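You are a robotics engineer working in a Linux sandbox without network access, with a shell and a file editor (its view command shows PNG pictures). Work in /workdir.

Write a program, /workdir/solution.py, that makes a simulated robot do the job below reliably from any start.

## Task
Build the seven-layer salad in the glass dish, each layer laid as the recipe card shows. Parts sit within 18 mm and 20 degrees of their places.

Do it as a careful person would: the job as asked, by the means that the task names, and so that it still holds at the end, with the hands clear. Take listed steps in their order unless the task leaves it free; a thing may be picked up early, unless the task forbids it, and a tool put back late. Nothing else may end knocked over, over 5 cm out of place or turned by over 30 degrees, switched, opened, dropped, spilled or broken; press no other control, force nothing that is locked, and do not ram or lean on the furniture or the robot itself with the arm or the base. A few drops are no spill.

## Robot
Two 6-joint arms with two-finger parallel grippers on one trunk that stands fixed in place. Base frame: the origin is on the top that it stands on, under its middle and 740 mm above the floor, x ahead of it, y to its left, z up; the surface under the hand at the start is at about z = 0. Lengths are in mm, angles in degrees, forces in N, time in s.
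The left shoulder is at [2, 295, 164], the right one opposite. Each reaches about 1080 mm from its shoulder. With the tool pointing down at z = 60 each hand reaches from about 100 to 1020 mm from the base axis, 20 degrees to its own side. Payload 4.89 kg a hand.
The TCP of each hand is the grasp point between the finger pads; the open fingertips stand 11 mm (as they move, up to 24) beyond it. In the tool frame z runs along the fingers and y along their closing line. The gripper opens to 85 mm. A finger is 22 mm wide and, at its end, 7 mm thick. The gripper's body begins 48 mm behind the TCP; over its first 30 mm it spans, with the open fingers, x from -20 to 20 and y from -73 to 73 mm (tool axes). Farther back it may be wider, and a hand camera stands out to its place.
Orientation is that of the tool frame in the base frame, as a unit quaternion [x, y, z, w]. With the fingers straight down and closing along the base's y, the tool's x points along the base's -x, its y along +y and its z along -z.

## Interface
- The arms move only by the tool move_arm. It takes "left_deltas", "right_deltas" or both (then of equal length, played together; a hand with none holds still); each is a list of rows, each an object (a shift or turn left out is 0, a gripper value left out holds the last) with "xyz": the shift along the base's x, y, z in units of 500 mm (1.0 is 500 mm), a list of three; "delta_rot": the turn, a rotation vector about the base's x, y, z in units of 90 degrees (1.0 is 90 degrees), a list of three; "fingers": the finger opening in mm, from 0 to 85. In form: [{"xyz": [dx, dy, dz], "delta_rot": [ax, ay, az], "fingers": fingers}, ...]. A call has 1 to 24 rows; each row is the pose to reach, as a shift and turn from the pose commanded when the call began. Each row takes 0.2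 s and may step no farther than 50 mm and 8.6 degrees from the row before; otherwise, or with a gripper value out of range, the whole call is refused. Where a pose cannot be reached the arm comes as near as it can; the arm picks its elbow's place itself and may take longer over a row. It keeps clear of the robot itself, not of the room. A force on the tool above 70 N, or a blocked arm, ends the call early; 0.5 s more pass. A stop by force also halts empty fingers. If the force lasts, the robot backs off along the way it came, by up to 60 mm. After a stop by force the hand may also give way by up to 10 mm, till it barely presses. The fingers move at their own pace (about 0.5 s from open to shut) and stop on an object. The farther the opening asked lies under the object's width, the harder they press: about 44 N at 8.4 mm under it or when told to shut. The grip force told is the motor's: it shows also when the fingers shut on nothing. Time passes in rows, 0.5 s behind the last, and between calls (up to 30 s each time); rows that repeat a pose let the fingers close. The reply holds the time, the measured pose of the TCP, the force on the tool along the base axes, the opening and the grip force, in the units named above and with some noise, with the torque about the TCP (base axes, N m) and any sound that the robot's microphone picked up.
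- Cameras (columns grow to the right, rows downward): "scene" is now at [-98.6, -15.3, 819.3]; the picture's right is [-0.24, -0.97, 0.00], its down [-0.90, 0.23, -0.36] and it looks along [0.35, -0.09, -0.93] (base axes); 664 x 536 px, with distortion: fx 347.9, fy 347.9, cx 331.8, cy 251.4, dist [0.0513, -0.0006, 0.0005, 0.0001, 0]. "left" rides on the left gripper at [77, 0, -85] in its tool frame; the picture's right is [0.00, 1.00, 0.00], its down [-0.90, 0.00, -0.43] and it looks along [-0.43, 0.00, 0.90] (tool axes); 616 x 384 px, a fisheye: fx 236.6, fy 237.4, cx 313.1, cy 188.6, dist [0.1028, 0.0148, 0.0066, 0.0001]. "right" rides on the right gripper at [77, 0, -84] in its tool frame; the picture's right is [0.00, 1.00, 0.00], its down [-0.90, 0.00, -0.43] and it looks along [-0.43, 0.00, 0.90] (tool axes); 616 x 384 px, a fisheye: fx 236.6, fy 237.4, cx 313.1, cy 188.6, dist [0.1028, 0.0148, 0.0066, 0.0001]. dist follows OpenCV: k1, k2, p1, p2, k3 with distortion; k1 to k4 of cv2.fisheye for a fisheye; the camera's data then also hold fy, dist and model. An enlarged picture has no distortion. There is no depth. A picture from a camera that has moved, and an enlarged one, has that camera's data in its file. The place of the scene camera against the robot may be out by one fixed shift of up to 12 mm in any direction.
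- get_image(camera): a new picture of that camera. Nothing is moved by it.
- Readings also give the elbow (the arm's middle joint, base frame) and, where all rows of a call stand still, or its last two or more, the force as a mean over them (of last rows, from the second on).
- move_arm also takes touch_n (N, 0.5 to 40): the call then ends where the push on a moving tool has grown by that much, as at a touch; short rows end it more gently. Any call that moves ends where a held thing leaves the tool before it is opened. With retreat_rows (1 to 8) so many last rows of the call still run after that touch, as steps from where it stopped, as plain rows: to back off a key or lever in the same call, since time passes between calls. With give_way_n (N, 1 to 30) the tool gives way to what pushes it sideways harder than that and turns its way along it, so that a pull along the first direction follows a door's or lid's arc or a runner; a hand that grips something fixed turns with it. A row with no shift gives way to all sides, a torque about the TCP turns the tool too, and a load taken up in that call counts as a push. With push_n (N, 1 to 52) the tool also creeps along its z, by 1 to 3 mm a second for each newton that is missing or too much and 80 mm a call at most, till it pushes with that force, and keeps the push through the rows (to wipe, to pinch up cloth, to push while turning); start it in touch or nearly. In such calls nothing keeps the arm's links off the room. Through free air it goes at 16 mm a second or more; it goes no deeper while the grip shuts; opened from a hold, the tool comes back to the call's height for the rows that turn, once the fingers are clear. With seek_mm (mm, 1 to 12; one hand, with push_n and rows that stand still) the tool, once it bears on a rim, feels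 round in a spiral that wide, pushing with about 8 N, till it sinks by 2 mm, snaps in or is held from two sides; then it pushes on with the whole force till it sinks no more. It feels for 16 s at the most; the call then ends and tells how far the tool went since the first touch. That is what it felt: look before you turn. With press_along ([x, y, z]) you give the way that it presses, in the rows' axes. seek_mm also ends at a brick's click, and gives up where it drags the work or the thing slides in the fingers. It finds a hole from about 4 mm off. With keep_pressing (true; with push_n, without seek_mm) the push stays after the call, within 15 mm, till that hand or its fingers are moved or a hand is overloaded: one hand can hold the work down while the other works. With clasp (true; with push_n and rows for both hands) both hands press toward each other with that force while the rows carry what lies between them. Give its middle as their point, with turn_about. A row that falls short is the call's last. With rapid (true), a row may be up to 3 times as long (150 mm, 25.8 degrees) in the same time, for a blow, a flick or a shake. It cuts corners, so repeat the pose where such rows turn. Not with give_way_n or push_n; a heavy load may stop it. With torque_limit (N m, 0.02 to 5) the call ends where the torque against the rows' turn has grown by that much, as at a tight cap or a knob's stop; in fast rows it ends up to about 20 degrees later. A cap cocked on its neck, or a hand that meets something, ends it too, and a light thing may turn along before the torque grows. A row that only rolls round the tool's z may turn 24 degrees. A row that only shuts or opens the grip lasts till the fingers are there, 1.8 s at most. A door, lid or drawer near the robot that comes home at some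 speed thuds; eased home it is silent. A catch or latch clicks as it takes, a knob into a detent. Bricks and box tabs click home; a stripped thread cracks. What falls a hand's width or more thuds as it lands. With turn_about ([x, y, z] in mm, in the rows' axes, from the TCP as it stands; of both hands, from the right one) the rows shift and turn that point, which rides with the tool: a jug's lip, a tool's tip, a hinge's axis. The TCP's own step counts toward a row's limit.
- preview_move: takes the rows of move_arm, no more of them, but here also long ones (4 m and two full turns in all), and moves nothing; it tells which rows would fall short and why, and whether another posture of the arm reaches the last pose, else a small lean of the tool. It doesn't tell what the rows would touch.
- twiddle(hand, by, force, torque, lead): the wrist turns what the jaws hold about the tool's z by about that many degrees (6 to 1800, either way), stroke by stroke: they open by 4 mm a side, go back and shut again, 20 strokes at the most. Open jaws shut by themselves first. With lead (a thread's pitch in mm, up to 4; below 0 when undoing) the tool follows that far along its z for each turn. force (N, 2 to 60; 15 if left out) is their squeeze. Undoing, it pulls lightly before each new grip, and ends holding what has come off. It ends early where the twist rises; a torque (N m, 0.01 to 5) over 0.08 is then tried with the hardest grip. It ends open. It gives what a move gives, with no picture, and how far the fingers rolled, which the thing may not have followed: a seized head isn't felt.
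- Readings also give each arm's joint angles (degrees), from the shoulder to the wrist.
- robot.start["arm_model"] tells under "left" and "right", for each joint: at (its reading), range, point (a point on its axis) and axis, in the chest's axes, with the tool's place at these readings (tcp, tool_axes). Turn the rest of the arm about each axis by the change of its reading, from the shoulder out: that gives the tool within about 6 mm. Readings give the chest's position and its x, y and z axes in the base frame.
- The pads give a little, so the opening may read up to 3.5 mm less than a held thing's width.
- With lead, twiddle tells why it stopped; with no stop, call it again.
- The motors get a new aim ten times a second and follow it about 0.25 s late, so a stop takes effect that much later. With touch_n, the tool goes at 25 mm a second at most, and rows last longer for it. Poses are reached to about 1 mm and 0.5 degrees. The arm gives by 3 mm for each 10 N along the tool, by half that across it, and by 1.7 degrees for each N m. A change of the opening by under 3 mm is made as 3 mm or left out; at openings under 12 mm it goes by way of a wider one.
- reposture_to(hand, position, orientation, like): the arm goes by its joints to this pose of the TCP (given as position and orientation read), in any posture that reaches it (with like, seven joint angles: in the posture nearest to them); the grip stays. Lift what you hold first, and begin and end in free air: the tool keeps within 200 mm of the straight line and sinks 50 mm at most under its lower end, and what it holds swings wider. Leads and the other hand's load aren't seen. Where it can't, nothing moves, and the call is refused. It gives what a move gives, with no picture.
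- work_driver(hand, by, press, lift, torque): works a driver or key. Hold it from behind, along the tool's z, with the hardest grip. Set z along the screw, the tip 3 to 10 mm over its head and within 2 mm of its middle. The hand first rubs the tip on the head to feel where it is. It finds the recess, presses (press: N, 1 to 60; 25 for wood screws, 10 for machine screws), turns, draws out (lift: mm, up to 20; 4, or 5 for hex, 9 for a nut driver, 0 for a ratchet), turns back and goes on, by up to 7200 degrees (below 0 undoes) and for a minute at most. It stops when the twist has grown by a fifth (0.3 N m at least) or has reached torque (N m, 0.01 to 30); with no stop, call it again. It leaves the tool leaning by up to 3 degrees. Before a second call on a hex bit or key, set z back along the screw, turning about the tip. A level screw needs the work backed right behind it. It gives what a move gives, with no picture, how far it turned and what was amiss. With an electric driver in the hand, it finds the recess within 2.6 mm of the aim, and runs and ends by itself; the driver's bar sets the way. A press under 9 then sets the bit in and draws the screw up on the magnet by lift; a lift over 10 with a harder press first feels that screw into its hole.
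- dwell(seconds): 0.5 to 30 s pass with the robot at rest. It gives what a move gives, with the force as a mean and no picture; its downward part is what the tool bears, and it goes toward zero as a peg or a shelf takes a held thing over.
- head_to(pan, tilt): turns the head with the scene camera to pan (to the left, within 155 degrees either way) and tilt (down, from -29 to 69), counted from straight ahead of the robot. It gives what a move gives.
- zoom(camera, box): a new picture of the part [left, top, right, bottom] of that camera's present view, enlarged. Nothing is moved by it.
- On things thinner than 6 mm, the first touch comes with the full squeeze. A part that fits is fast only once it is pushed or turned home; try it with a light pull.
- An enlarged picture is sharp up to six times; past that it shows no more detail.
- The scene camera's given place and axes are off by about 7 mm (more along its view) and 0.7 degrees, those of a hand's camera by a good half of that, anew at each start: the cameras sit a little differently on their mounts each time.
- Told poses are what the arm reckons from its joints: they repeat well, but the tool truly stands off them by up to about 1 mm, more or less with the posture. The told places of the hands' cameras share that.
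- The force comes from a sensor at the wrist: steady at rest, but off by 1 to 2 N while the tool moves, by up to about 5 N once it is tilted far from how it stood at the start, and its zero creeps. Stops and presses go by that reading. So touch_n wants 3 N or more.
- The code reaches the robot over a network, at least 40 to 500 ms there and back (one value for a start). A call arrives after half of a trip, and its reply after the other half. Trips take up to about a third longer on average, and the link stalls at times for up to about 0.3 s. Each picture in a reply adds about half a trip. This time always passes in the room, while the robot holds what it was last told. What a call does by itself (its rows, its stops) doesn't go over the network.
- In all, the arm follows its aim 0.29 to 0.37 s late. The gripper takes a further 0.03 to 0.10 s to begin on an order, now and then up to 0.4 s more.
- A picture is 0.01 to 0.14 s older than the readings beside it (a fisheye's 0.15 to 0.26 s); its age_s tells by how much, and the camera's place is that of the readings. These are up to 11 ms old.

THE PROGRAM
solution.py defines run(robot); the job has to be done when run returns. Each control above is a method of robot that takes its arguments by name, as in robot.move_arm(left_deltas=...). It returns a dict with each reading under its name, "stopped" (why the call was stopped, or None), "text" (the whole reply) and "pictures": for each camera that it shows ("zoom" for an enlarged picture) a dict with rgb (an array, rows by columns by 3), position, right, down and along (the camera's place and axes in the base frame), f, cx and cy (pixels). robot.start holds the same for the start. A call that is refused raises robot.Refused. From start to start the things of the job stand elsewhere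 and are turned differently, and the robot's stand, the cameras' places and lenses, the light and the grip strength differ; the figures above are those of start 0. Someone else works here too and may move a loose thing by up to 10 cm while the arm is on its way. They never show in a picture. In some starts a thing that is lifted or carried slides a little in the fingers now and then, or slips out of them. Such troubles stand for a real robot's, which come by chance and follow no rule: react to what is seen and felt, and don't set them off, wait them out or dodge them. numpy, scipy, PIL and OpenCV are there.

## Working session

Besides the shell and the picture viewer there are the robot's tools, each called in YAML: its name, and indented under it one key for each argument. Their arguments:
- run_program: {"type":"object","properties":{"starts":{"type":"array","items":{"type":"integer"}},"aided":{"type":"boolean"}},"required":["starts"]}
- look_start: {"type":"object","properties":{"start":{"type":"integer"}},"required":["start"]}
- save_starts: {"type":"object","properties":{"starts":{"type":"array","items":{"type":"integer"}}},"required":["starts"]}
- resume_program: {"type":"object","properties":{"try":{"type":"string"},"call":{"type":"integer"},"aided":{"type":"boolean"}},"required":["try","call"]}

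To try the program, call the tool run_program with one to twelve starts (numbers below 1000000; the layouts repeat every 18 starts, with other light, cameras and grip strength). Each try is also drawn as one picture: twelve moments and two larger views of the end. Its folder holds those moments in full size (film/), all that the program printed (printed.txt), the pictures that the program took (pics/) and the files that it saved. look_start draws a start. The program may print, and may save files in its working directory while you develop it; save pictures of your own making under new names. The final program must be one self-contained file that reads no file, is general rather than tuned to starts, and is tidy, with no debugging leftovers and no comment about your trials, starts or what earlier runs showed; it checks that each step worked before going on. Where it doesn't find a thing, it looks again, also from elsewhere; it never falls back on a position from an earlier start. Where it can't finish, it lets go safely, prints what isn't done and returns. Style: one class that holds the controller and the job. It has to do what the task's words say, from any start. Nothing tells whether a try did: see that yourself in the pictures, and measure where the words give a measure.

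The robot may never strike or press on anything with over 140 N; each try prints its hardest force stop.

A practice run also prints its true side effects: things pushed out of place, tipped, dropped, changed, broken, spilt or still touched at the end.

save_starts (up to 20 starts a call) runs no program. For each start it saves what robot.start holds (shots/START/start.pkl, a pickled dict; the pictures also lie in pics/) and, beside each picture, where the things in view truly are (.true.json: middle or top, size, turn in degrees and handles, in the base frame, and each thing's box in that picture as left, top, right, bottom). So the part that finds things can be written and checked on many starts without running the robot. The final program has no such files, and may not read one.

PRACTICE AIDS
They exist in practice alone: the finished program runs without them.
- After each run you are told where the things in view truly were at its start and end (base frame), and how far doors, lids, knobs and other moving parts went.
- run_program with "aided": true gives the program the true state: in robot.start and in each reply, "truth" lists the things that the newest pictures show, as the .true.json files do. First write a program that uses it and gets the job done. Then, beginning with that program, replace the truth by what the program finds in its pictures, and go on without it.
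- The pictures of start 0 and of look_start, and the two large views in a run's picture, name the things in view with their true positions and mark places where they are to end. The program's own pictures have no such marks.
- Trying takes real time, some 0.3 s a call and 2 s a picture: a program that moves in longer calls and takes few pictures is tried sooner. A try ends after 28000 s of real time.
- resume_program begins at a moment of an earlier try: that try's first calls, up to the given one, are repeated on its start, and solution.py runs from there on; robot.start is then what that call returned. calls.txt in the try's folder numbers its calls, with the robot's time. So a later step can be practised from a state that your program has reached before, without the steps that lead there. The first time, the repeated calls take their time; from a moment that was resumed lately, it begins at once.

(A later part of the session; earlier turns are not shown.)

```bash
cd /workdir && cat src/20_vision.py
```

```text
# -------------------------------------------------------------------- vision

SEEN = 0.35  # the share of its outline that must show for a thing to count as seen


def tones(rgb):
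    """Redness, blueness and brightness as logarithms, so that shade only adds to them."""
    red, green, blue = np.log(rgb.astype(np.float32) + 6).transpose(2, 0, 1)
    return np.dstack([red - green, blue - green, green])


def view_of(picture):
    """A picture as tones, with its camera's place and lens, and a mask of what it shows clearly."""
    place = np.eye(4)
    place[:3, :3] = Rotation.from_matrix(np.c_[picture["right"], picture["down"], picture["along"]]).as_matrix()
    place[:3, 3] = picture["position"]
    return Record(tones=tones(picture["rgb"]), clear=np.ones(picture["rgb"].shape[:2], np.float32), place=place,
                  focal=np.array([picture["f"], picture.get("fy", picture["f"])]),
                  centre=np.array([picture["cx"], picture["cy"]]), fisheye=picture.get("model") == "fisheye",
                  bends=picture.get("dist", np.zeros(4)))


def project(view, points, place=None):
    """The pixels of the points, and how many pixels a millimetre takes there."""
    place = view.place if place is None else place
    seen = (np.asarray(points, float) - place[:3, 3]) @ place[:3, :3]
    across, depth = np.linalg.norm(seen[..., :2], axis=-1) + 1e-9, np.maximum(seen[..., 2], 1.0)
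    if view.fisheye:
        ray, bends, depth = np.arctan2(across, seen[..., 2]), view.bends, np.hypot(across, depth)
    else:
        ray, bends = np.minimum(across / depth, 3), view.bends[:2]
    radius = ray * np.polyval(np.r_[bends[::-1], 1], ray ** 2)
    return seen[..., :2] * (radius / across)[..., None] * view.focal + view.centre, view.focal[0] / depth


def sample(image, pixels, outside=None):
    pixels = np.float32(pixels)
    border = cv2.BORDER_REPLICATE if outside is None else cv2.BORDER_CONSTANT
    return cv2.remap(image, pixels[..., 0], pixels[..., 1], cv2.INTER_LINEAR, None, border, outside or 0)


def in_sight(view, pixels):
    return sample(view.clear, pixels[None], 0)[0] > 0.99


def copied(view):
    """The same view with a mask of its own."""
    return Record(**{**vars(view), "clear": view.clear.copy()})


def hide(view, points):
    """Marks what lies behind the hull of the points as out of sight."""
    hull = cv2.convexHull(np.int32(project(view, points)[0].clip(-9000, 9000)))
    cv2.fillConvexPoly(view.clear, hull, 0)


def merge(views, scale=1.2):
    """Joins views from one point, the later over the earlier, into one that looks straight down."""
    place = np.array([[0, -1, 0, 0], [-1, 0, 0, 0], [0, 0, -1, 0], [0, 0, 0, 1]], float)
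    place[:3, 3] = views[0].place[:3, 3]
    ahead, aside = np.arange(1150, -200, -1 / scale), np.arange(750, -750, -1 / scale)
    ground = np.dstack([*np.meshgrid(ahead, aside, indexing="ij"), np.zeros((len(ahead), len(aside)))])
    merged = np.zeros(ground.shape, np.float32)
    for view in views:
        pixels = project(view, ground)[0]
        share = sample(cv2.blur(view.clear, (41, 41), borderType=cv2.BORDER_CONSTANT) * 2 - 1, pixels, 0).clip(0, 1)
        merged += share[..., None] * (sample(view.tones, pixels) - merged)
    return Record(tones=merged, clear=np.ones(ground.shape[:2], np.float32), place=place,
                  focal=np.full(2, scale * place[2, 3]), fisheye=False, bends=np.zeros(4),
                  centre=scale * np.array([aside[0] - place[1, 3], ahead[0] - place[0, 3]]))


def silhouette(kind, pose, view):
    """The points of a thing's edge that the camera sees, in the thing's own frame."""
    eye = carry(np.linalg.inv(frame(pose)), view.place[:3, 3])
    facing = ((eye[:2] - kind.outline) * kind.normals).sum(axis=1) > 0
    return np.c_[kind.outline, np.where(facing, kind.edges[1], kind.edges[0])]


def find_edges(kind, pose, view, reach):
    """Looks up to `reach` mm to both sides of the expected outline for the real edge."""
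    points, matrix = silhouette(kind, pose, view), frame(pose)
    pixels, scales = project(view, carry(matrix, points))
    sideways = np.c_[kind.normals[:, ::-1] * [-1, 1], np.zeros(len(points))]
    along = project(view, carry(matrix, points + sideways))[0] - pixels
    along /= np.linalg.norm(along, axis=1, keepdims=True) + 1e-9
    out = along[:, ::-1] * [-1, 1]
    scale = np.median(scales)
    blur = max(1.3, 0.55 * scale)
    offsets = np.arange(-int(2 * reach * scale + 6 * blur), int(2 * reach * scale + 6 * blur) + 1) / 2
    cue = view.tones @ kind.cue
    spread = min(3.0, kind.length / 50) * scale
    lines = pixels[:, None] + offsets[:, None] * out[:, None]
    profile = np.mean([sample(cue, lines + shift * spread * along[:, None]) for shift in np.linspace(-1, 1, 5)], 0)
    taps = np.arange(-int(6 * blur), int(6 * blur) + 1) / 2
    kernel = -taps * np.exp(-0.5 * (taps / blur) ** 2)
    steps = cv2.filter2D(profile, -1, kernel[None] / kernel.clip(0).sum()) / kind.step
    merit = np.sqrt(steps.clip(0)) * np.exp(-0.5 * (offsets / (reach * scale)) ** 2)
    peaks = (steps >= np.roll(steps, 1, 1)) & (steps >= np.roll(steps, -1, 1)) & (np.abs(offsets) <= reach * scale)
    best = (merit * peaks).argmax(axis=1)
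    rows = np.arange(len(points))
    shown = in_sight(view, pixels)
    weight = steps[rows, best].clip(0, 1) * peaks[rows, best] * shown
    return Record(points=points, out=out, found=lines[rows, best], weight=weight, shown=shown,
                  miss=np.abs(offsets[best]) / scale, scale=scale)


def fit(kind, pose, views, slack, reaches=(5, 3, 2), mount_slack=(0,) * 6):
    """Fits a thing's pose to its edges in the views, near `pose` by the `slack` of each value.

    With a mount_slack it also finds how the camera sits off its told place, and corrects the views.
    """
    slack = np.r_[slack, mount_slack].astype(float)
    free, start = slack > 0, np.r_[pose, np.zeros(6)]
    state, told = start.copy(), [view.place for view in views]

    def misfit(values, edges):
        state[free] = values
        matrix, mount = frame(state[:6]), frame(state[6:])
        misses = [(values - start[free]) / slack[free]]
        for view, place, edge in zip(views, told, edges):
            pixels = project(view, carry(matrix, edge.points), place @ mount)[0]
            miss = ((pixels - edge.found) * edge.out).sum(axis=1) / edge.scale
            misses.append(edge.weight * miss / (1 + (miss / (0.2 * reach + 0.4)) ** 2) ** 0.35)
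        return np.concatenate(misses)

    for reach in reaches:
        edges = [find_edges(kind, state[:6], view, reach) for view in views]
        state[free] = least_squares(misfit, state[free], args=(edges,), max_nfev=15).x
        for view, place in zip(views, told):
            view.place = place @ frame(state[6:])
    return state[:6].copy()


def coloured(kind, shades):
    """Where the tones are those of the kind."""
    hue, yellow = shades[..., 0] + 0.17 * shades[..., 1], -shades[..., 1]
    return (kind.hue[0] < hue) & (hue < kind.hue[1]) & (kind.yellow[0] < yellow) & (yellow < kind.yellow[1])


def shows_colour(kind, pose, view):
    """Whether a thing's face has its colour there; the brightest part may be washed out and is left out."""
    pixels = project(view, carry(frame(pose), kind.face))[0]
    shades = sample(view.tones, pixels[None])[0][in_sight(view, pixels)]
    return len(shades) >= 20 and coloured(kind, np.median(shades[shades[:, 2] <= np.percentile(shades[:, 2], 65)], axis=0))


def support(kind, pose, view, band=1.5, part=slice(None)):
    """How much of the outline, or of a part of it, shows as an edge: from 0 to 1, and 0 where the colour is wrong."""
    if not shows_colour(kind, pose, view):
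        return 0.0
    edge = find_edges(kind, pose, view, 3)
    on_edge, shown = (edge.weight * np.exp(-(edge.miss / max(band, band / edge.scale)) ** 4))[part], edge.shown[part]
    return float(on_edge.sum() / max(shown.sum(), 0.6 * len(shown)))


def search(kind, view, pose, radius, cell, swing, count):
    """Slides and turns the outline round `pose` on a grid; gives the likeliest poses."""
    size = np.hypot(kind.length, kind.width) / 2
    half = min(swing, kind.period / 2)
    turns = np.linspace(-half, half, 2 * int(np.ceil(half / np.degrees(2 * cell / size))) + 1)
    inner, margin = int(radius / cell), int(size / cell) + 4
    axis = np.arange(-inner - margin, inner + margin + 1) * cell
    grid = np.dstack(np.meshgrid(axis + pose[0], axis + pose[1], indexing="ij"))
    smooth = cv2.GaussianBlur(view.tones, (0, 0), max(0.7, 0.45 * cell * project(view, pose[:3])[1]))

    @cache
    def plan_at(level):
        pixels = project(view, np.dstack([grid, np.full(grid.shape[:2], level)]))[0]
        return sample(smooth, pixels), sample(view.clear, pixels, 0)

    @cache
    def edge_map(level, heading):
        shades, clear = plan_at(level)
        slope_x, slope_y = np.gradient(shades @ kind.cue * 2 / kind.step)
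        cos, sin = np.float32([np.cos(heading * np.pi / 12), np.sin(heading * np.pi / 12)])
        falling = -(slope_x * cos + slope_y * sin) - np.abs(slope_y * cos - slope_x * sin)
        falling = np.sqrt(falling.clip(0, 1.5)) * clear
        return 0.3 * falling + 0.7 * cv2.dilate(falling, np.ones((3, 3)))

    def under(image, point):
        row, column = np.rint((point[:2] - pose[:2]) / cell).astype(int) + margin
        return image[row:row + 2 * inner + 1, column:column + 2 * inner + 1]

    shades, clear = plan_at(pose[2] + kind.edges[0])
    colour = coloured(kind, cv2.GaussianBlur(shades, (0, 0), 2 / cell)) * clear
    best, best_turn = np.zeros((2, 2 * inner + 1, 2 * inner + 1), np.float32)
    for turn in turns:
        turned = pose + at(yaw=turn)
        normals = kind.normals @ frame(turned)[:2, :2].T
        headings = np.rint(np.arctan2(normals[:, 1], normals[:, 0]) * 12 / np.pi).astype(int) % 24
        score = sum(under(edge_map(round(point[2] / 3) * 3, heading), point) for point, heading
                    in zip(carry(frame(turned), silhouette(kind, turned, view)), headings)) / len(headings)
        face = carry(frame(turned), kind.face[::9])
        score *= np.minimum(1, sum(under(colour, point) for point in face) / (0.6 * len(face)))
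        best_turn[score > best] = turn
        best = np.maximum(best, score)
    poses = []
    while len(poses) < count and best.max() > 0.2:
        row, column = np.unravel_index(best.argmax(), best.shape)
        poses.append(pose + at((row - inner) * cell, (column - inner) * cell, yaw=best_turn[row, column]))
        taken = (carry(frame(poses[-1]), kind.face)[:, :2] - pose[:2]) / cell + inner
        cv2.fillConvexPoly(best, cv2.convexHull(np.int32(np.rint(taken[:, ::-1]))), 0)
    return poses


def detect(kind, view, guess, radius, count=1, swing=180):
    """Up to `count` things of a kind round the guess, the clearest first."""
    cell = np.clip(radius / 50, 1.5, 2.5) * (2 if kind.width > 200 else 1)
    poses = [fit(kind, pose, [view], kind.slack, (3 * cell, 2.5 * cell, 4, 2.5))
             for pose in search(kind, view, guess, radius, cell, swing, count + 3)]
    view, found = copied(view), []
    while poses and len(found) < count:
        scores = [support(kind, pose, view) for pose in poses]
        if max(scores) < SEEN:
            break
        found.append(Record(kind=kind, pose=poses.pop(np.argmax(scores)), score=max(scores)))
        hide(view, shell(kind, found[-1].pose, 3))
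    return found
```

```bash
cd /workdir && sed -n 1,420p src/30_job.py
```

```text
# ------------------------------------------------------------------- the job

class SaladMaker:
    """One arm works while the other is swung back. A step that fails raises RuntimeError."""

    def __init__(self, robot):
        self.robot = robot
        self.readings = dict(robot.start)
        self.hand = None  # the hand that is out over the table
        self.whites = {}  # the tones of the table in each camera
        self.mounts = {}  # how each hand camera sits off its told place
        self.scene_shift = at()  # what the scene camera's places lack
        self.dish = self.card = None
        self.boards, self.loose = [], []
        self.laid = []  # the pieces that are in their places, in the dish's frame
        self.held = None  # the grip on the piece between the fingers, its pose in the hand's frame
        self.unchecked = None  # the piece that has left the fingers and has not been looked for yet
        self.searches = 0

    # ---- moving

    def pose(self):
        turn = Rotation.from_quat(self.readings[f"{self.hand}_orientation"]).as_matrix() @ TOOL_AXES
        angles = Rotation.from_matrix(turn).as_euler("ZYX", degrees=True)
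        return unwound(self.hand, np.r_[self.readings[f"{self.hand}_position"], angles])

    def opening(self):
        return self.readings[f"{self.hand}_width"]

    def rows(self, path, **more):
        """The poses of a path as the rows of a call for the working hand."""
        now = self.pose()
        turns = [Rotation.from_matrix(frame(pose)[:3, :3] @ frame(now)[:3, :3].T) for pose in path]
        return {f"{self.hand}_deltas": [
            {"xyz": ((pose - now)[:3] / 500).tolist(), "delta_rot": (turn.as_rotvec(degrees=True) / 90).tolist(), **more}
            for pose, turn in zip(path, turns)]}

    def move(self, *way, step=45, feel=False, **more):
        """Moves through the poses. With `feel` it ends at a touch, and tells whether it met none."""
        path = path_through([self.pose(), *(unwound(self.hand, pose) for pose in way)], step, 8.2)
        path.append(path[-1])
        guard = {"touch_n": 4} if feel else {}
        for part in (path[first:first + 21] for first in range(0, len(path), 21)):
            self.readings.update(self.robot.move_arm(**self.rows(part, **more), **guard))
            self.check_load()
            if self.readings["stopped"]:
                if feel:
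                    return False
                raise RuntimeError(self.readings["stopped"])
            if np.linalg.norm((self.pose() - part[-1])[:3]) > 8:
                raise RuntimeError(f"the {self.hand} arm fell short")
        return True

    def set_fingers(self, opening):
        rows = self.rows([self.pose()] * 2, fingers=float(np.clip(opening, 0, 85)))
        self.readings.update(self.robot.move_arm(**rows))

    def holds(self, kind):
        """Whether the fingers press on something; a low reading is taken a second time."""
        force, least = f"{self.hand}_finger_force", squeeze_for(kind)[1]
        if self.readings[force] < least:
            self.readings[force] = self.robot.dwell(seconds=0.5)[force]
        return self.readings[force] >= least

    def check_load(self):
        if self.held and not self.holds(self.held.kind):
            raise RuntimeError(f"the {self.give_up_load().kind.name} slipped out")

    def give_up_load(self):
        """Takes the held piece to lie under the hand from now on."""
        piece = self.held.piece
        piece.pose = dropped(piece.kind, compose(self.pose(), self.held.pose), without(self.obstacles(), self.card))
        self.loose.append(piece)
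        self.held, self.unchecked = None, piece
        return piece

    def obstacles(self, but=None):
        laid = [Record(kind=piece.kind, pose=compose(self.dish.pose, piece.pose)) for piece in self.laid]
        return without([self.dish, self.card, *self.boards, *self.loose, *laid], None, but)

    def reaches(self, *way):
        """Asks the robot whether the arm can go through these poses."""
        path = path_through([self.pose(), *(unwound(self.hand, pose) for pose in way)], 500, 60)
        return "every row is in reach" in self.robot.preview_move(**self.rows(path[:24]))["text"]

    def route(self, goal, *beyond):
        """A free way to the goal that the arm can go and then go on from, or None."""
        start, goal, things = self.pose(), unwound(self.hand, goal), self.obstacles()
        points = hand_points(self.opening())
        if self.held:
            points = np.vstack([points, shell(self.held.kind, self.held.pose)])
        needed = min(15, *(clearance(carry(frame(pose), points), things) - 2 for pose in (start, goal)))
        over_start, over_goal = (pose + at(z=max(0, 150 - pose[2])) for pose in (start, goal))
        hub = (280, 0, 230)
        for way in ([goal], [over_start, over_goal, goal],
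                    [over_start, np.r_[hub, start[3:]], np.r_[hub, goal[3:]], over_goal, goal]):
            if all(clearance(carry(frame(pose), points), things) >= needed
                   for pose in path_through([start, *way], 20, 10)) and self.reaches(*way, *beyond):
                return way
        return None

    def travel(self, goal, **more):
        way = self.route(goal)
        if way is None:
            raise RuntimeError(f"the {self.hand} hand has no free way")
        self.move(*way, **more)

    def way_back(self):
        """The poses from the table's front to behind the arm's base."""
        side = SIDES[self.hand]
        return [at(x, y * side, 300, yaw * side) for x, y, yaw in ((200, 170, -45), (0, 160, -85), (-420, 260, -145))]

    def park(self):
        """Swings the working arm back, out of the other's way and the scene camera's view."""
        if self.hand:
            gate, *behind = self.way_back()
            self.move(*(self.route(gate) or [self.pose() + at(z=100), gate]), *behind)
            self.hand = None

    def use(self, hand):
        if hand != self.hand:
            self.park()
            self.hand = hand
            self.move(*self.way_back()[1::-1], fingers=85.0)
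        if hand not in self.mounts:
            self.calibrate()

    def clear_table(self):
        """Takes both hands from where they start to behind their bases."""
        for self.hand, side in SIDES.items():
            self.move(self.pose() + at(z=max(0, 330 - self.pose()[2])), at(380, 280 * side, 330, -15 * side))
        for self.hand in SIDES:
            self.move(*self.way_back())
        self.hand = None

    # ---- seeing

    def balance(self, camera, views):
        """Takes the table's colour out of the views; it is measured the first time."""
        if camera not in self.whites:
            ground = np.array(list(product(range(0, 600, 10), range(-500, 500, 10), [0])))
            for thing in self.obstacles():
                ground = ground[distance(thing, ground) > 25]
            seen = [(view, project(view, ground)[0]) for view in views]
            shades = np.vstack([sample(view.tones, pixels[None])[0][in_sight(view, pixels)] for view, pixels in seen])
            lit = shades[shades[:, 2] >= np.percentile(shades[:, 2], 60)]
            self.whites[camera] = np.median(lit, axis=0) * np.float32([1, 1, 0])
        for view in views:
            view.tones -= self.whites[camera]

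    def picture(self):
        """The working hand's view, less what its own fingers hide."""
        view = view_of(self.robot.get_image(camera=self.hand)["pictures"][self.hand])
        view.place = view.place @ self.mounts.get(self.hand, np.eye(4))
        for part in hand_parts(round(self.opening()))[:-2]:
            hide(view, carry(frame(self.pose()), part))
        return view

    def look(self):
        view = self.picture()
        self.balance(self.hand, [view])
        return view

    def survey(self):
        """Finds everything that is not laid yet in enlarged pictures of the scene camera."""
        self.park()
        views = [view_of(self.robot.get_image(camera="scene")["pictures"]["scene"])]
        for spot in product((100, 370), (-350, 0, 350), [0]):
            middle, scale = project(views[0], spot)
            box = (middle + np.outer([-200, 200], [scale, scale])).clip(0, views[0].clear.shape[::-1])
            views.append(view_of(self.robot.zoom(camera="scene", box=box.astype(int).ravel().tolist())["pictures"]["zoom"]))
        view = merge(views)
        self.balance("scene", [view])

        def find(kind, guess, radius, count=1, swing=180):
            things, eye = detect(kind, view, guess, radius, count, swing), view.place[:3, 3]
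            for thing in things:
                hide(view if kind is not BOARD else beside_boards, shell(kind, thing.pose, 3))
                thing.pose[:3] += (thing.pose[:3] - eye) * (guess[2] - thing.pose[2]) / (thing.pose[2] - eye[2])
                thing.pose += self.scene_shift
            return things

        self.card, = find(CARD, at(560, 0, 133, pitch=-60), 250, swing=25) or [self.card]
        whole, beside_boards = view, copied(view)
        self.boards = find(BOARD, at(250, 0, 6), 560, count=2)
        view = beside_boards
        self.dish = self.same_way(find(DISH, at(280, 0, 40), 320))
        view = whole
        if self.dish:
            hide(view, shell(DISH, self.dish.pose - self.scene_shift, -6))
        strays = [piece for piece in self.loose if self.in_dish(piece)]
        known, self.loose = self.loose, list(strays)
        for kind, slots in RECIPE:
            count = len(slots) - sum(piece.kind is kind for piece in self.laid + strays)
            for piece in find(kind, at(250, 0, 9 + kind.height / 2), 640, count) if count > 0 else []:
                piece.setbacks = next((old.setbacks for old in known if old.kind is kind and apart(old.pose, piece.pose) < 30), [])
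                self.loose.append(piece)

    def sweep(self, kind):
        """Goes over the table with the hands' cameras till a piece of the kind shows."""
        for hand, side in SIDES.items():
            self.use(hand)
            for x, y in ((120, 100), (400, 120), (400, 420), (300, 640)):
                piece = Record(kind=kind, pose=at(x, y * side, 9 + kind.height / 2), setbacks=[])
                if self.stand(at(x + out, y * side, 270, yaw) for out in (0, 60) for yaw in (0, -45 * side)):
                    if self.refine(piece, [self.look()], 260) and not self.in_dish(piece):
                        return self.loose.append(piece)

    def same_way(self, dishes):
        """The dish that was found, turned as it was known; at first with its -y side toward the robot."""
        for dish in dishes:
            known = self.dish.pose[3] if self.dish else -45
            dish.pose[3] = known + wrap(dish.pose[3] - known, 180)
            return dish
        return self.dish

    def in_dish(self, piece):
        x, y, _ = np.abs(carry(np.linalg.inv(frame(self.dish.pose)), piece.pose[:3]))
        return x < DISH.length / 2 and y < DISH.width / 2

    def stand(self, poses):
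        """Goes to the first of the poses that is free and in reach; tells whether there was one."""
        points, things = hand_points(self.opening()), self.obstacles()
        free = (pose for pose in poses
                if may_reach(self.hand, pose) and clearance(carry(frame(pose), points), things) > 18)
        refused = []
        for pose in free:
            if all(np.linalg.norm(pose - other) > 45 for other in refused):
                way = self.route(pose)
                if way:
                    return self.move(*way)
                refused.append(pose)
                if len(refused) > 9:
                    break
        return False

    def look_at(self, thing, aside=0, height=135):
        """A view of the whole thing from above, the camera about `aside` along the thing's y."""
        spots = np.array(list(product(range(-125, 126, 25), range(-125, 126, 25), (height, height + 45))), float)
        outline = shell(thing.kind, at(z=thing.pose[2]))[:96:4]
        options = []
        for turn in range(0, 360, 45):
            axes = frame(at(yaw=turn))[:3, :3]
            eyes = spots + axes @ CAMERA
            ahead, across, down = ((outline - eyes[:, None]) @ axes * (1, 1, -1)).transpose(2, 0, 1)
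            lost = ((ahead < -0.25 * down) | (ahead > 0.78 * down) | (np.abs(across) > down)).mean(axis=1)
            swing = abs(unwound(self.hand, at(*thing.pose[:2], height, thing.pose[3] + turn))[3] - self.pose()[3])
            costs = (900 * lost + 2 * np.abs(eyes[:, 1] - aside) + 150 * np.abs((ahead / down).mean(axis=1) - 0.27)
                     + spots[:, 2] + swing / 3 + 40 * (turn % 180 > 0))
            options += [(cost, *spot, turn) for cost, spot, share in zip(costs, spots, lost) if share < 0.3]
        ground = thing.pose * (1, 1, 0, 1, 0, 0)
        if not self.stand(compose(ground, at(*option[1:])) for option in sorted(options)):
            raise RuntimeError(f"the {self.hand} hand cannot get a view of the {thing.kind.name}")
        return self.look()

    def calibrate(self):
        """Finds the dish and the true place of the hand's camera from views on four sides."""
        side, views = SIDES[self.hand], []
        for yaw, pitch, roll in ((45, 0, 0), (-15, 15, 0), (-75, 0, 15), (-135, -15, 0)):
            aim = at(*self.dish.pose[:2], 60, yaw * side, pitch, roll)
            if self.stand(compose(aim + at(yaw=turn), at(x=15, z=rise)) for rise in (120, 170) for turn in (0, 20, -20)):
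                views.append(self.picture())
        if len(views) < 3:
            raise RuntimeError(f"the {self.hand} hand cannot get round the dish")
        self.balance(self.hand, views)
        found = [self.same_way([dish]) for view in views for dish in detect(DISH, view, self.dish.pose, 130, swing=40)]
        if len(found) < 3:
            raise RuntimeError("the dish is not where it was seen")
        told = views[0].place
        pose = np.median([dish.pose for dish in found], axis=0) * [1, 1, 0, 1, 0, 0] + at(z=40)
        pose = fit(DISH, pose, views, at(20, 20, yaw=10), (8, 5, 3, 2, 1.5), at(4, 4, 4, 0.5, 0.5, 0.5))
        if np.median([support(DISH, pose, view) for view in views]) < 0.5:
            raise RuntimeError("the views of the dish do not agree")
        if not self.mounts:
            self.scene_shift = at(*(pose - self.dish.pose)[:2])
            for thing in self.obstacles():
                thing.pose = thing.pose + self.scene_shift
        self.mounts[self.hand] = np.linalg.inv(told) @ views[0].place
        self.dish.pose = pose

    def track_dish(self, view):
        """Brings the dish's pose up to date; tells whether the view shows it clearly."""
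        slack = at(20, 20, yaw=10)
        poses = [fit(DISH, self.dish.pose, [view], slack, (4, 3, 2))]
        if support(DISH, poses[0], view) < 0.75:
            poses += [fit(DISH, pose, [view], slack) for pose in search(DISH, view, self.dish.pose, 120, 2.5, 45, 3)]
        scores = [support(DISH, pose, view) for pose in poses]
        if max(scores) >= 0.63:
            self.dish.pose = poses[np.argmax(scores)]
        return max(scores) >= 0.63

    def find_dish(self, turned):
        """A view of the dish's whole rim, if need be from higher up; the hand is turned as in `turned`."""
        rise = 105
        for _ in range(5):
            known = self.dish.pose
            aim = compose(np.r_[known[:2], 80, turned[3:]], at(37, 0, rise))
            view = self.look() if self.stand([aim]) else self.look_at(self.dish, height=rise + 85)
            if self.held:
                self.track_held(view)
            if not self.track_dish(view):
                rise += 50
            elif apart(known, self.dish.pose) < 15:
                return view
        raise RuntimeError("the dish is not where it was seen")

    def track_held(self, view):
        """Brings the pose of the held piece up to date, and hides it in the view."""
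        kind = SHADED_CAULIFLOWER if self.held.kind is CAULIFLOWER else self.held.kind
        hand, own, known = frame(self.pose()), copied(view), self.held.pose
        own.place = np.linalg.inv(hand) @ view.place
        slack = at(8, 1, 0.4, 10 * (kind is SHADED_CAULIFLOWER), 4)
        starts = [known + at(x=shift) for shift in (0, -12, 12, -24, 24, -36, 36) if abs(shift) < kind.length / 2]
        poses = [fit(kind, pose, [own], slack, (7, 4, 2.5)) for pose in starts]
        scores = [support(kind, pose, own) - 0.002 * apart(pose, known) for pose in poses]
        best = poses[np.argmax(scores)]
        if max(scores) >= 0.5 and (np.abs(best - known) > at(3, 3, 3, 4, 7, 7)).any():
            self.held.pose = best
        hide(view, carry(hand, shell(kind, best if max(scores) >= 0.5 else known, 3)))

    def masked(self, view, piece):
        """The view without the things that could be taken for the piece."""
        view = copied(view)
        for thing in without(self.obstacles(but=piece), self.dish, *self.boards):
            below = thing.kind is not piece.kind and self.in_dish(thing) and self.in_dish(piece)
            if not below and apart(thing.pose, piece.pose) > 15:
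                hide(view, shell(thing.kind, thing.pose))
        return view

    def refine(self, piece, views, radius):
        """Finds a piece round its last place and fits it to the views; tells whether they show it."""
        kind, views = piece.kind, [self.masked(view, piece) for view in views]
        found = detect(kind, views[-1], piece.pose * [1, 1, 1, 1, 0, 0], radius, swing=180 if radius > 30 else 20)
        if not found or radius > 30 and found[0].score < 0.5:
            return False
        pose = fit(kind, found[0].pose, views, kind.slack * [1, 1, 1, 1, 2, 2], (8, 5, 3, 2, 1.5))
        if min(support(kind, pose, view) for view in views) < SEEN:
            return False
        lower = [thing for thing in self.obstacles(but=piece)
                 if thing.kind.width > 100 and thing is not self.card or thing.pose[2] < pose[2] - 6]
        poses = [fit(kind, rest, views, kind.slack * (1, 1, 0, 1, 0, 0)) for rest in rests(kind, pose, lower)] + [pose]
        scores = [np.mean([support(kind, pose, view, 1.0) for view in views]) for pose in poses]
        scores[-1] -= 0.2  # a pose that nothing known bears has to fit clearly better
        piece.pose = poses[np.argmax(scores)]
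        return True

    def inspect(self, piece):
        """Measures a piece and what lies round it from two sides; tells whether it is there."""
        views = [self.look_at(piece, -55)]
        if not (self.refine(piece, views, 25) or self.refine(piece, views, 130)):
            return False
        views.append(self.look_at(piece, 55))
        for board in self.boards:
            if distance(board, piece.pose[None, :3])[0] < 120:
                board.pose = fit(BOARD, board.pose, views, at(8, 8, yaw=1.5), (12, 8, 4, 2))
        for other in self.loose:
            if other is not piece and distance(other, piece.pose[None, :3])[0] < 80:
                self.refine(other, views, 20)
        if not self.refine(piece, views, 25):
            raise RuntimeError(f"the two views of the {piece.kind.name} do not agree")
        return True

    # ---- taking and laying

    def grips(self, piece):
        """The free ways to take a piece, the plainest first."""
        kind, things = piece.kind, self.obstacles(but=piece)
        turns = range(0, 360, {ONION.name: 20, CAULIFLOWER.name: 90, PEA.name: 90}.get(kind.name, 180))
        shifts = [shift for shift in (0, -14, 14, -28, 28) if abs(shift) < kind.length / 4 - 2]
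        deepest = min(kind.height - 1.5, 9)
        options = []
        for turn, shift, pitch, levelled, less, spare in product(
                turns, shifts, (0, -12, 12, -25, 25, -38, 38), (0, 0.6), (0, 1.5, 3), (20, 12, 6)):
            cost = (abs(wrap(piece.pose[3] + turn - self.pose()[3])) / 90 + abs(shift) / 4 + abs(pitch) / 4
                    + 3 * levelled + 2 * less + 36 / spare + 6 * (turn % 180 > 0 and kind is not ONION))
            options.append((cost, turn, shift, pitch, levelled, deepest - less, spare))
        beside = without(things, *self.boards)
        for room, (_, turn, shift, pitch, levelled, depth, spare) in product((5, 0), sorted(options)):
            width = np.ptp(kind.outline @ [-np.sin(np.radians(turn)), np.cos(np.radians(turn))])
            opening, slope = min(width + spare, 85), compose(piece.pose, at(yaw=turn))[5]
            if levelled and abs(slope) < 6:
                continue
            pose = compose(piece.pose, at(shift, 0, kind.height / 2 - depth, turn, pitch, -levelled * slope),
                           at(x=-np.clip(pitch / 2.5, -11, 11), z=finger_reach(width - 3)))
            sweep = [(0, width - 3), (0, (width + opening) / 2), (0, opening), (12, opening), (45, opening)]
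            swept = (carry(frame(pose), hand_points(span) + (0, 0, back)) for back, span in sweep)
            if may_reach(self.hand, pose) and all(
                    min(clearance(points, self.boards), room_round(points, beside) - room) > 0.9 for points in swept):
                hold = compose(inverse(pose), piece.pose, at(yaw=turn if kind is ONION else 0))
                yield Record(piece=piece, kind=kind, pose=hold, taken=pose, width=width, opening=opening,
                             posture=(turn, pitch))

    def placings(self, grip, slot):
        """The hand's poses that let the gripped piece down on its slot, the least drop and turn first."""
        options, things, points = [], self.obstacles(but=grip.piece), hand_points(grip.width + 5)
        for turn in range(0, 360, grip.kind.period or 90):
            pose = compose(self.dish.pose, slot + at(yaw=turn), inverse(grip.pose))
            drop = 32
            while drop > 1 and clearance(carry(frame(pose + at(z=drop - 2)), points), things) > 1:
                drop -= 1
            if drop < 32 and may_reach(self.hand, pose):
                swing = abs(unwound(self.hand, pose)[3] - self.pose()[3])
                options.append((drop + swing / 40, turn, pose + at(z=drop)))
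        return [pose for _, _, pose in sorted(options)]

    def over_dish(self, pose):
        return pose + at(z=max(30, 128 - pose[2]))

    def plan(self, piece, slot):
        """A grip with which the hand can both take the piece and lay it, and the way to above it."""
        refused = set()
        for grip in self.grips(piece):
            if grip.posture not in refused:
                hover, lifted = compose(grip.taken, at(z=45)), grip.taken + at(z=max(40, 135 - grip.taken[2]))
                for placing in self.placings(grip, slot):
                    way = self.route(hover, grip.taken, lifted, self.over_dish(placing), placing)
                    if way:
                        return grip, way
```

```bash
cd /workdir && sed -n 421,900p src/30_job.py; cat dev/hook.py dev/mk.sh dev/ev.sh
```

```text
                refused.add(grip.posture)
                if len(refused) > 11:
                    break
        raise RuntimeError(f"the {self.hand} hand has no free grip on the {piece.kind.name}")

    def take(self, piece, slot):
        grip, way = self.plan(piece, slot)
        self.move(*way, fingers=float(grip.opening))
        view = self.masked(self.look(), piece)
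        seen = fit(piece.kind, piece.pose, [view], piece.kind.slack * [1, 1, 0, 1, 0, 0])
        if support(piece.kind, seen, view) < SEEN or apart(seen, piece.pose) > 5:
            raise RuntimeError(f"the {piece.kind.name} is no longer where it was seen")
        if not (self.move(compose(grip.taken, at(z=12)), step=5, feel=True) and self.move(grip.taken, step=2.5, feel=True)):
            if np.linalg.norm((self.pose() - grip.taken)[:3]) > 3:
                raise RuntimeError(f"a finger met something beside the {piece.kind.name}")
            self.move(compose(self.pose(), at(z=2)))
        self.set_fingers(grip.width - squeeze_for(piece.kind)[0])
        if not (self.holds(piece.kind) and abs(self.opening() - grip.width) < 7.5):
            self.set_fingers(grip.opening)
            raise RuntimeError(f"the fingers missed the {piece.kind.name}")
        self.held = grip
        self.loose = without(self.loose, piece)
        self.move(self.pose() + at(z=15), step=8)
        self.move(grip.taken + at(z=max(40, 135 - grip.taken[2])), step=30)
        self.track_held(self.look())

    def placing_near(self, slot, known):
        """The pose to let go at, turned about as the `known` one."""
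        for pose in self.placings(self.held, slot):
            if abs(wrap(pose[3] - known[3])) < 45:
                return pose
        raise RuntimeError(f"the {self.held.kind.name} cannot be laid as it is held")

    def lay(self, slot):
        """Carries the held piece to its slot and lets it go there."""
        name = self.held.kind.name
        placing = next((pose for pose in self.placings(self.held, slot) if self.route(self.over_dish(pose), pose)), None)
        if placing is None:
            raise RuntimeError(f"the {name} cannot be brought to the dish")
        for _ in range(3):
            self.find_dish(placing)
            placing = self.placing_near(slot, placing)
            self.travel(self.over_dish(placing))
            if self.move(placing + at(z=10), step=5, feel=True):
                view = self.look()
                self.track_held(view)
                placing = self.placing_near(slot, placing)
                rim = fit(DISH, self.dish.pose, [view], at(0.5, 0.5, yaw=0.2), (3, 2))
                if (support(DISH, rim, view) > 0.25 and apart(placing, self.pose()) < 7
                        and np.abs(wrap(placing - self.pose())[3:]).max() < 10):
                    self.move(placing, step=2, feel=True)
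                    return self.let_go()
            self.move(self.over_dish(self.pose()), step=20)
        raise RuntimeError(f"the {name} does not go down into the dish")

    def let_go(self):
        """Opens a little and rises."""
        opening = max(self.held.width, self.opening()) + 5
        self.give_up_load()
        self.set_fingers(opening)
        self.move(self.pose() + at(z=12), step=6)
        self.move(self.over_dish(self.pose()), step=25)

    def count_in(self, piece, slots):
        """Counts a piece as laid if it lies flat on an open slot; tells whether it does."""
        own = compose(inverse(self.dish.pose), piece.pose)
        for slot in self.open_slots(slots):
            turn = wrap(own[3] - slot[3], piece.kind.period) if piece.kind.period else 0
            if np.linalg.norm((own - slot)[:3]) < 10 and abs(turn) < 12 and tilt_of(own) < 10:
                self.loose = without(self.loose, piece)
                piece.pose, piece.slot = at(*own[:2], slot[2], own[3]), slot
                self.laid.append(piece)
                return True
        return False

    def review(self, piece, slots):
        """Looks into the dish for a piece that has left the fingers, and for the others of its layer."""
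        if apart(piece.pose, self.dish.pose) < 170:
            view = self.find_dish(self.pose())
            layer = [other for other in self.laid if other.kind is piece.kind]
            self.laid, self.loose = without(self.laid, *layer), self.loose + layer
            for other in layer:
                other.pose = compose(self.dish.pose, other.pose)
            for other in layer:
                if self.refine(other, [view], 20):
                    self.count_in(other, slots)
            if self.in_dish(piece) and self.refine(piece, [view], 20) or self.find_in_dish(piece, view, slots):
                self.count_in(piece, slots)
        self.unchecked = None

    def find_in_dish(self, piece, view, slots):
        known, piece.pose = piece.pose, compose(self.dish.pose, at(z=slots[0][2]))
        if self.refine(piece, [view], 80) and self.in_dish(piece):
            return True
        piece.pose = known
        return False

    # ---- the order of things

    def hand_cost(self, hand, piece):
        out = np.linalg.norm(from_base(hand, piece.pose))
        return (10 * max(0, 265 - out) + 0.5 * max(0, out - 700) + 10 * max(0, out - 880)
                + 30 * (hand != self.hand) + 150 * piece.setbacks.count(hand) - 500 * self.in_dish(piece))

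    def recover(self):
        """After a setback: brings the hand up and puts back what it holds."""
        if self.hand and self.pose()[2] < 120:
            backed = compose(self.pose(), at(z=15))
            self.move(backed, self.over_dish(backed), step=20)
        if self.held:
            self.travel(self.over_dish(self.held.taken))
            self.move(self.held.taken + at(z=1), step=4, feel=True)
            self.let_go()

    def add_piece(self, kind, slots):
        """Takes the handiest piece of the kind to the first open slot, or searches for one."""
        pieces = [piece for piece in self.loose if piece.kind is kind]
        if not pieces:
            self.searches += 1
            return self.survey() if self.searches % 2 else self.sweep(kind)
        hand, piece = min(product(SIDES, pieces), key=lambda choice: self.hand_cost(*choice))
        piece.setbacks.append(hand)
        self.use(hand)
        if not self.inspect(piece):
            self.loose = without(self.loose, piece)
            raise RuntimeError(f"the {kind.name} is not where it was seen")
        if not self.count_in(piece, slots):
            slot = self.open_slots(slots)[0]
            self.take(piece, slot)
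            self.lay(slot)

    def open_slots(self, slots):
        return [slot for slot in slots if not any(piece.slot is slot for piece in self.laid)]

    def attempt(self, step, *arguments):
        """Runs a step; tells whether it went through."""
        try:
            step(*arguments)
        except (RuntimeError, self.robot.Refused) as setback:
            print(f"Setback: {setback}.")
            return False
        return True

    def advance(self, kind, slots):
        """Does the next thing that a layer needs."""
        self.recover()
        if self.unchecked:
            self.review(self.unchecked, slots)
        else:
            self.add_piece(kind, slots)

    def build(self):
        self.clear_table()
        self.survey()
        for kind, slots in RECIPE:
            for _ in range(2 * len(slots) + 14):
                if self.open_slots(slots):
                    self.attempt(self.advance, kind, slots)
            if self.open_slots(slots):
                print(f"Not done: the {kind.name} layer and those above it.")
                break
        self.attempt(self.recover)
        self.attempt(self.park)


def run(robot):
    SaladMaker(robot).build()


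# ---- development harness (not part of the final program)
import pickle, time, traceback
NAMES={'lettuce':'iceberg slab','cauliflower':'cauliflower slice','onion':'onion slice','celery':'celery stick','pea pod':'pea pod','cheddar':'cheddar slice','bacon':'bacon rasher','dish':'glass dish','board':'prep board','card':'recipe card'}
np.set_printoptions(precision=1,suppress=True,linewidth=250)
class Spy:
    def __init__(s,r): s.r=r; s.start=r.start; s.Refused=r.Refused; s.calls=[]; s.truth=[]; s.t=0; s.lines=[]
    def __getattr__(s,n):
        def f(**k):
            r=getattr(s.r,n)(**k); s.t=r.get('time_s',s.t)
            if n=='move_arm' and r.get('truth'): s.watch(r)
            s.truth=r.get('truth') or []
            c={a:b for a,b in r.items() if a!='pictures'}
            c['pictures']={a:{x:(cv2.imencode('.png',y)[1] if x=='rgb' else y) for x,y in p.items()} for a,p in (r.get('pictures') or {}).items()}
            s.calls.append((n,k,c))
            if n=='preview_move' and 'every row' not in r['text']: s.log('    preview:',r['text'][:150].replace('\n',' '))
            if n=='move_arm' and (r['stopped'] or 'reach' in r['text']): s.log('    move:',r['stopped'],[l[:140] for l in r['text'].split('\n') if 'reach' in l],{a:b for a,b in r.items() if 'contact' in a})
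            if n=='move_arm' and 'sound' in r['text']: s.log('    sound:',[l for l in r['text'].split('\n') if 'sound' in l])
            return r
        return f
    def watch(s,r):
        d=s.d; h=d.hand
        if not h: return
        M=np.eye(4); M[:3,:3]=Rotation.from_quat(r[h+'_orientation']).as_matrix()@TOOL_AXES; M[:3,3]=r[h+'_position']; old=s.truth; own=None
        if d.held:
            T=[t for t in r['truth'] if t['name']==NAMES[d.held.kind.name]]
            if T:
                own=min(T,key=lambda t:np.linalg.norm(t['centre']-M[:3,3])); p=carry(np.linalg.inv(M),own['centre'])
                if s.inhand is not None and np.linalg.norm(p-s.inhand)>2.8: s.log('    SLIDE',own['name'],s.inhand,'->',p,'tilt',own['tilt'],'w',r[h+'_width'],'tcp',M[:3,3])
                s.inhand=p
        else: s.inhand=None
        for t in r['truth']:
            O=[o for o in old if o['name']==t['name']]
            if t is own or t['name']=='prep board' or len(O)!=sum(x['name']==t['name'] for x in r['truth']): continue
            o=min(O,key=lambda o:np.linalg.norm(np.subtract(o['centre'],t['centre'])))
            if apart(o['centre'],t['centre'])>3.5 or abs(o['tilt']-t['tilt'])>12: s.log('    MOVED',t['name'],o['centre'],o['yaw'],o['tilt'],'->',t['centre'],t['yaw'],t['tilt'],'tcp',np.array(d.readings[h+'_position']),'->',M[:3,3])
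    def log(s,*a): s.lines.append(f'{len(s.calls):4d} {s.t:5.0f} '+' '.join(map(str,a)))
class Dev(SaladMaker):
    def err(s,kind,pose):
        T=[t for t in s.robot.truth if t['name']==NAMES[kind.name]]
        if not T: return f'at {pose}'
        t=min(T,key=lambda t:apart(t['centre'],pose)); y=t['yaw']+(90 if kind is PEA else 0)
        return f"at {pose} ERR {pose[:3]-t['centre']} yaw {wrap(pose[3]-y,kind.period or 1e-6):.1f} tilt {tilt_of(pose):.0f}/{t['tilt']}"
    def snap(s,tag,**k):
        import copy
        s.snaps.append(dict(tag=tag,call=len(s.robot.calls),**k,state=copy.deepcopy({a:dump(b) for a,b in vars(s).items() if a not in('robot','snaps','readings')})))
    def survey(s):
        super().survey(); s.robot.log('survey',' '.join(f'{p.kind.name[:4]}{p.score*100:.0f}' for p in [s.dish,s.card,*s.boards,*s.loose] if p and hasattr(p,'score')))
    def calibrate(s):
        super().calibrate(); s.robot.log('calib',s.hand,pose_of(s.mounts[s.hand]),'shift',s.scene_shift[:2],'white',s.whites[s.hand]*100,s.err(DISH,s.dish.pose))
    def inspect(s,p):
        s.robot.log('==',p.kind.name,s.hand,p.pose); s.snap('inspect',piece=dump(p)); r=super().inspect(p); s.robot.log('  inspect',r,s.err(p.kind,p.pose)); return r
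    def plan(s,p,slot):
        s.snap('plan',piece=dump(p),slot=slot); t=time.process_time(); g,w=super().plan(p,slot); s.robot.log('  plan',g.taken,'hold',g.pose,f'open {g.opening:.0f} {time.process_time()-t:.1f}s'); return g,w
    def set_fingers(s,o):
        super().set_fingers(o); s.robot.log(f'  fingers {o:.1f}->',s.opening(),s.readings[s.hand+'_finger_force'],s.readings[s.hand+'_contact_force'],'z',s.pose()[2])
    def track_held(s,v):
        s.snap('held'); own=copied(v); super().track_held(v); w=compose(s.pose(),s.held.pose)
        s.robot.log('  held',s.held.pose,f'sup {support(s.held.kind,w,own):.2f} w {s.opening()} f {s.readings[s.hand+"_finger_force"]}',s.err(s.held.kind,w).split(']',1)[1])
    def track_dish(s,v):
        s.snap('dish'); r=super().track_dish(v); s.robot.log('  dish',r,f'sup {support(DISH,s.dish.pose,v):.2f}',s.err(DISH,s.dish.pose)); return r
    def count_in(s,p,slots):
        w=p.pose.copy(); r=super().count_in(p,slots)
        s.robot.log('  laid' if r else '  not in place',compose(inverse(s.dish.pose),w)[[0,1,3]],s.err(p.kind,w).split(']',1)[1]) if r or s.in_dish(p) else 0
        return r
    def review(s,p,slots):
        s.snap('review'); super().review(p,slots)
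        for p in s.loose:
            if s.in_dish(p): s.robot.log('  STRAY',s.err(p.kind,p.pose))
    def sweep(s,k): s.robot.log('SWEEP',k.name); super().sweep(k)
    def let_go(s): s.snap('letgo'); super().let_go()
    def attempt(s,step,*a):
        def f():
            try: step(*a)
            except Exception as e: s.robot.log('  SETBACK',repr(e)[:170]); raise
        return super().attempt(f)
def dump(o):
    if isinstance(o,list): return [dump(x) for x in o]
    if isinstance(o,Record): return {'_kind':o.name} if hasattr(o,'outline') else {'_rec':{a:dump(b) for a,b in vars(o).items()}}
    return o
def run(robot):
    spy=Spy(robot); d=spy.d=Dev(spy); spy.inhand=None; d.snaps=[]
    try: d.build()
    except Exception: spy.log(traceback.format_exc()); print(traceback.format_exc()[-900:])
    finally:
        pickle.dump(dict(calls=spy.calls,snaps=d.snaps,start={k:v for k,v in robot.start.items() if k!='pictures'}),open('log.pkl','wb')); open('trace.txt','w').write('\n'.join(spy.lines)+'\n')
#!/bin/bash
cd /workdir; cat src/*.py > solution.py; [ "$1" = final ] || cat dev/hook.py >> solution.py; python3 -c "import ast;ast.parse(open('solution.py').read())" && wc -l solution.py
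#!/bin/bash
# events of runs
for d in "$@"; do echo "--- $d"; grep "SETBACK\|MOVED\|SLIDE\|STRAY\|not in place\|SWEEP\|sound\|Traceback" /workdir/runs/*$d/trace.txt | sed 's/RuntimeError//; s/\.0\([],]\)/\1/g; s/  */ /g' | cut -c1-170; done
```

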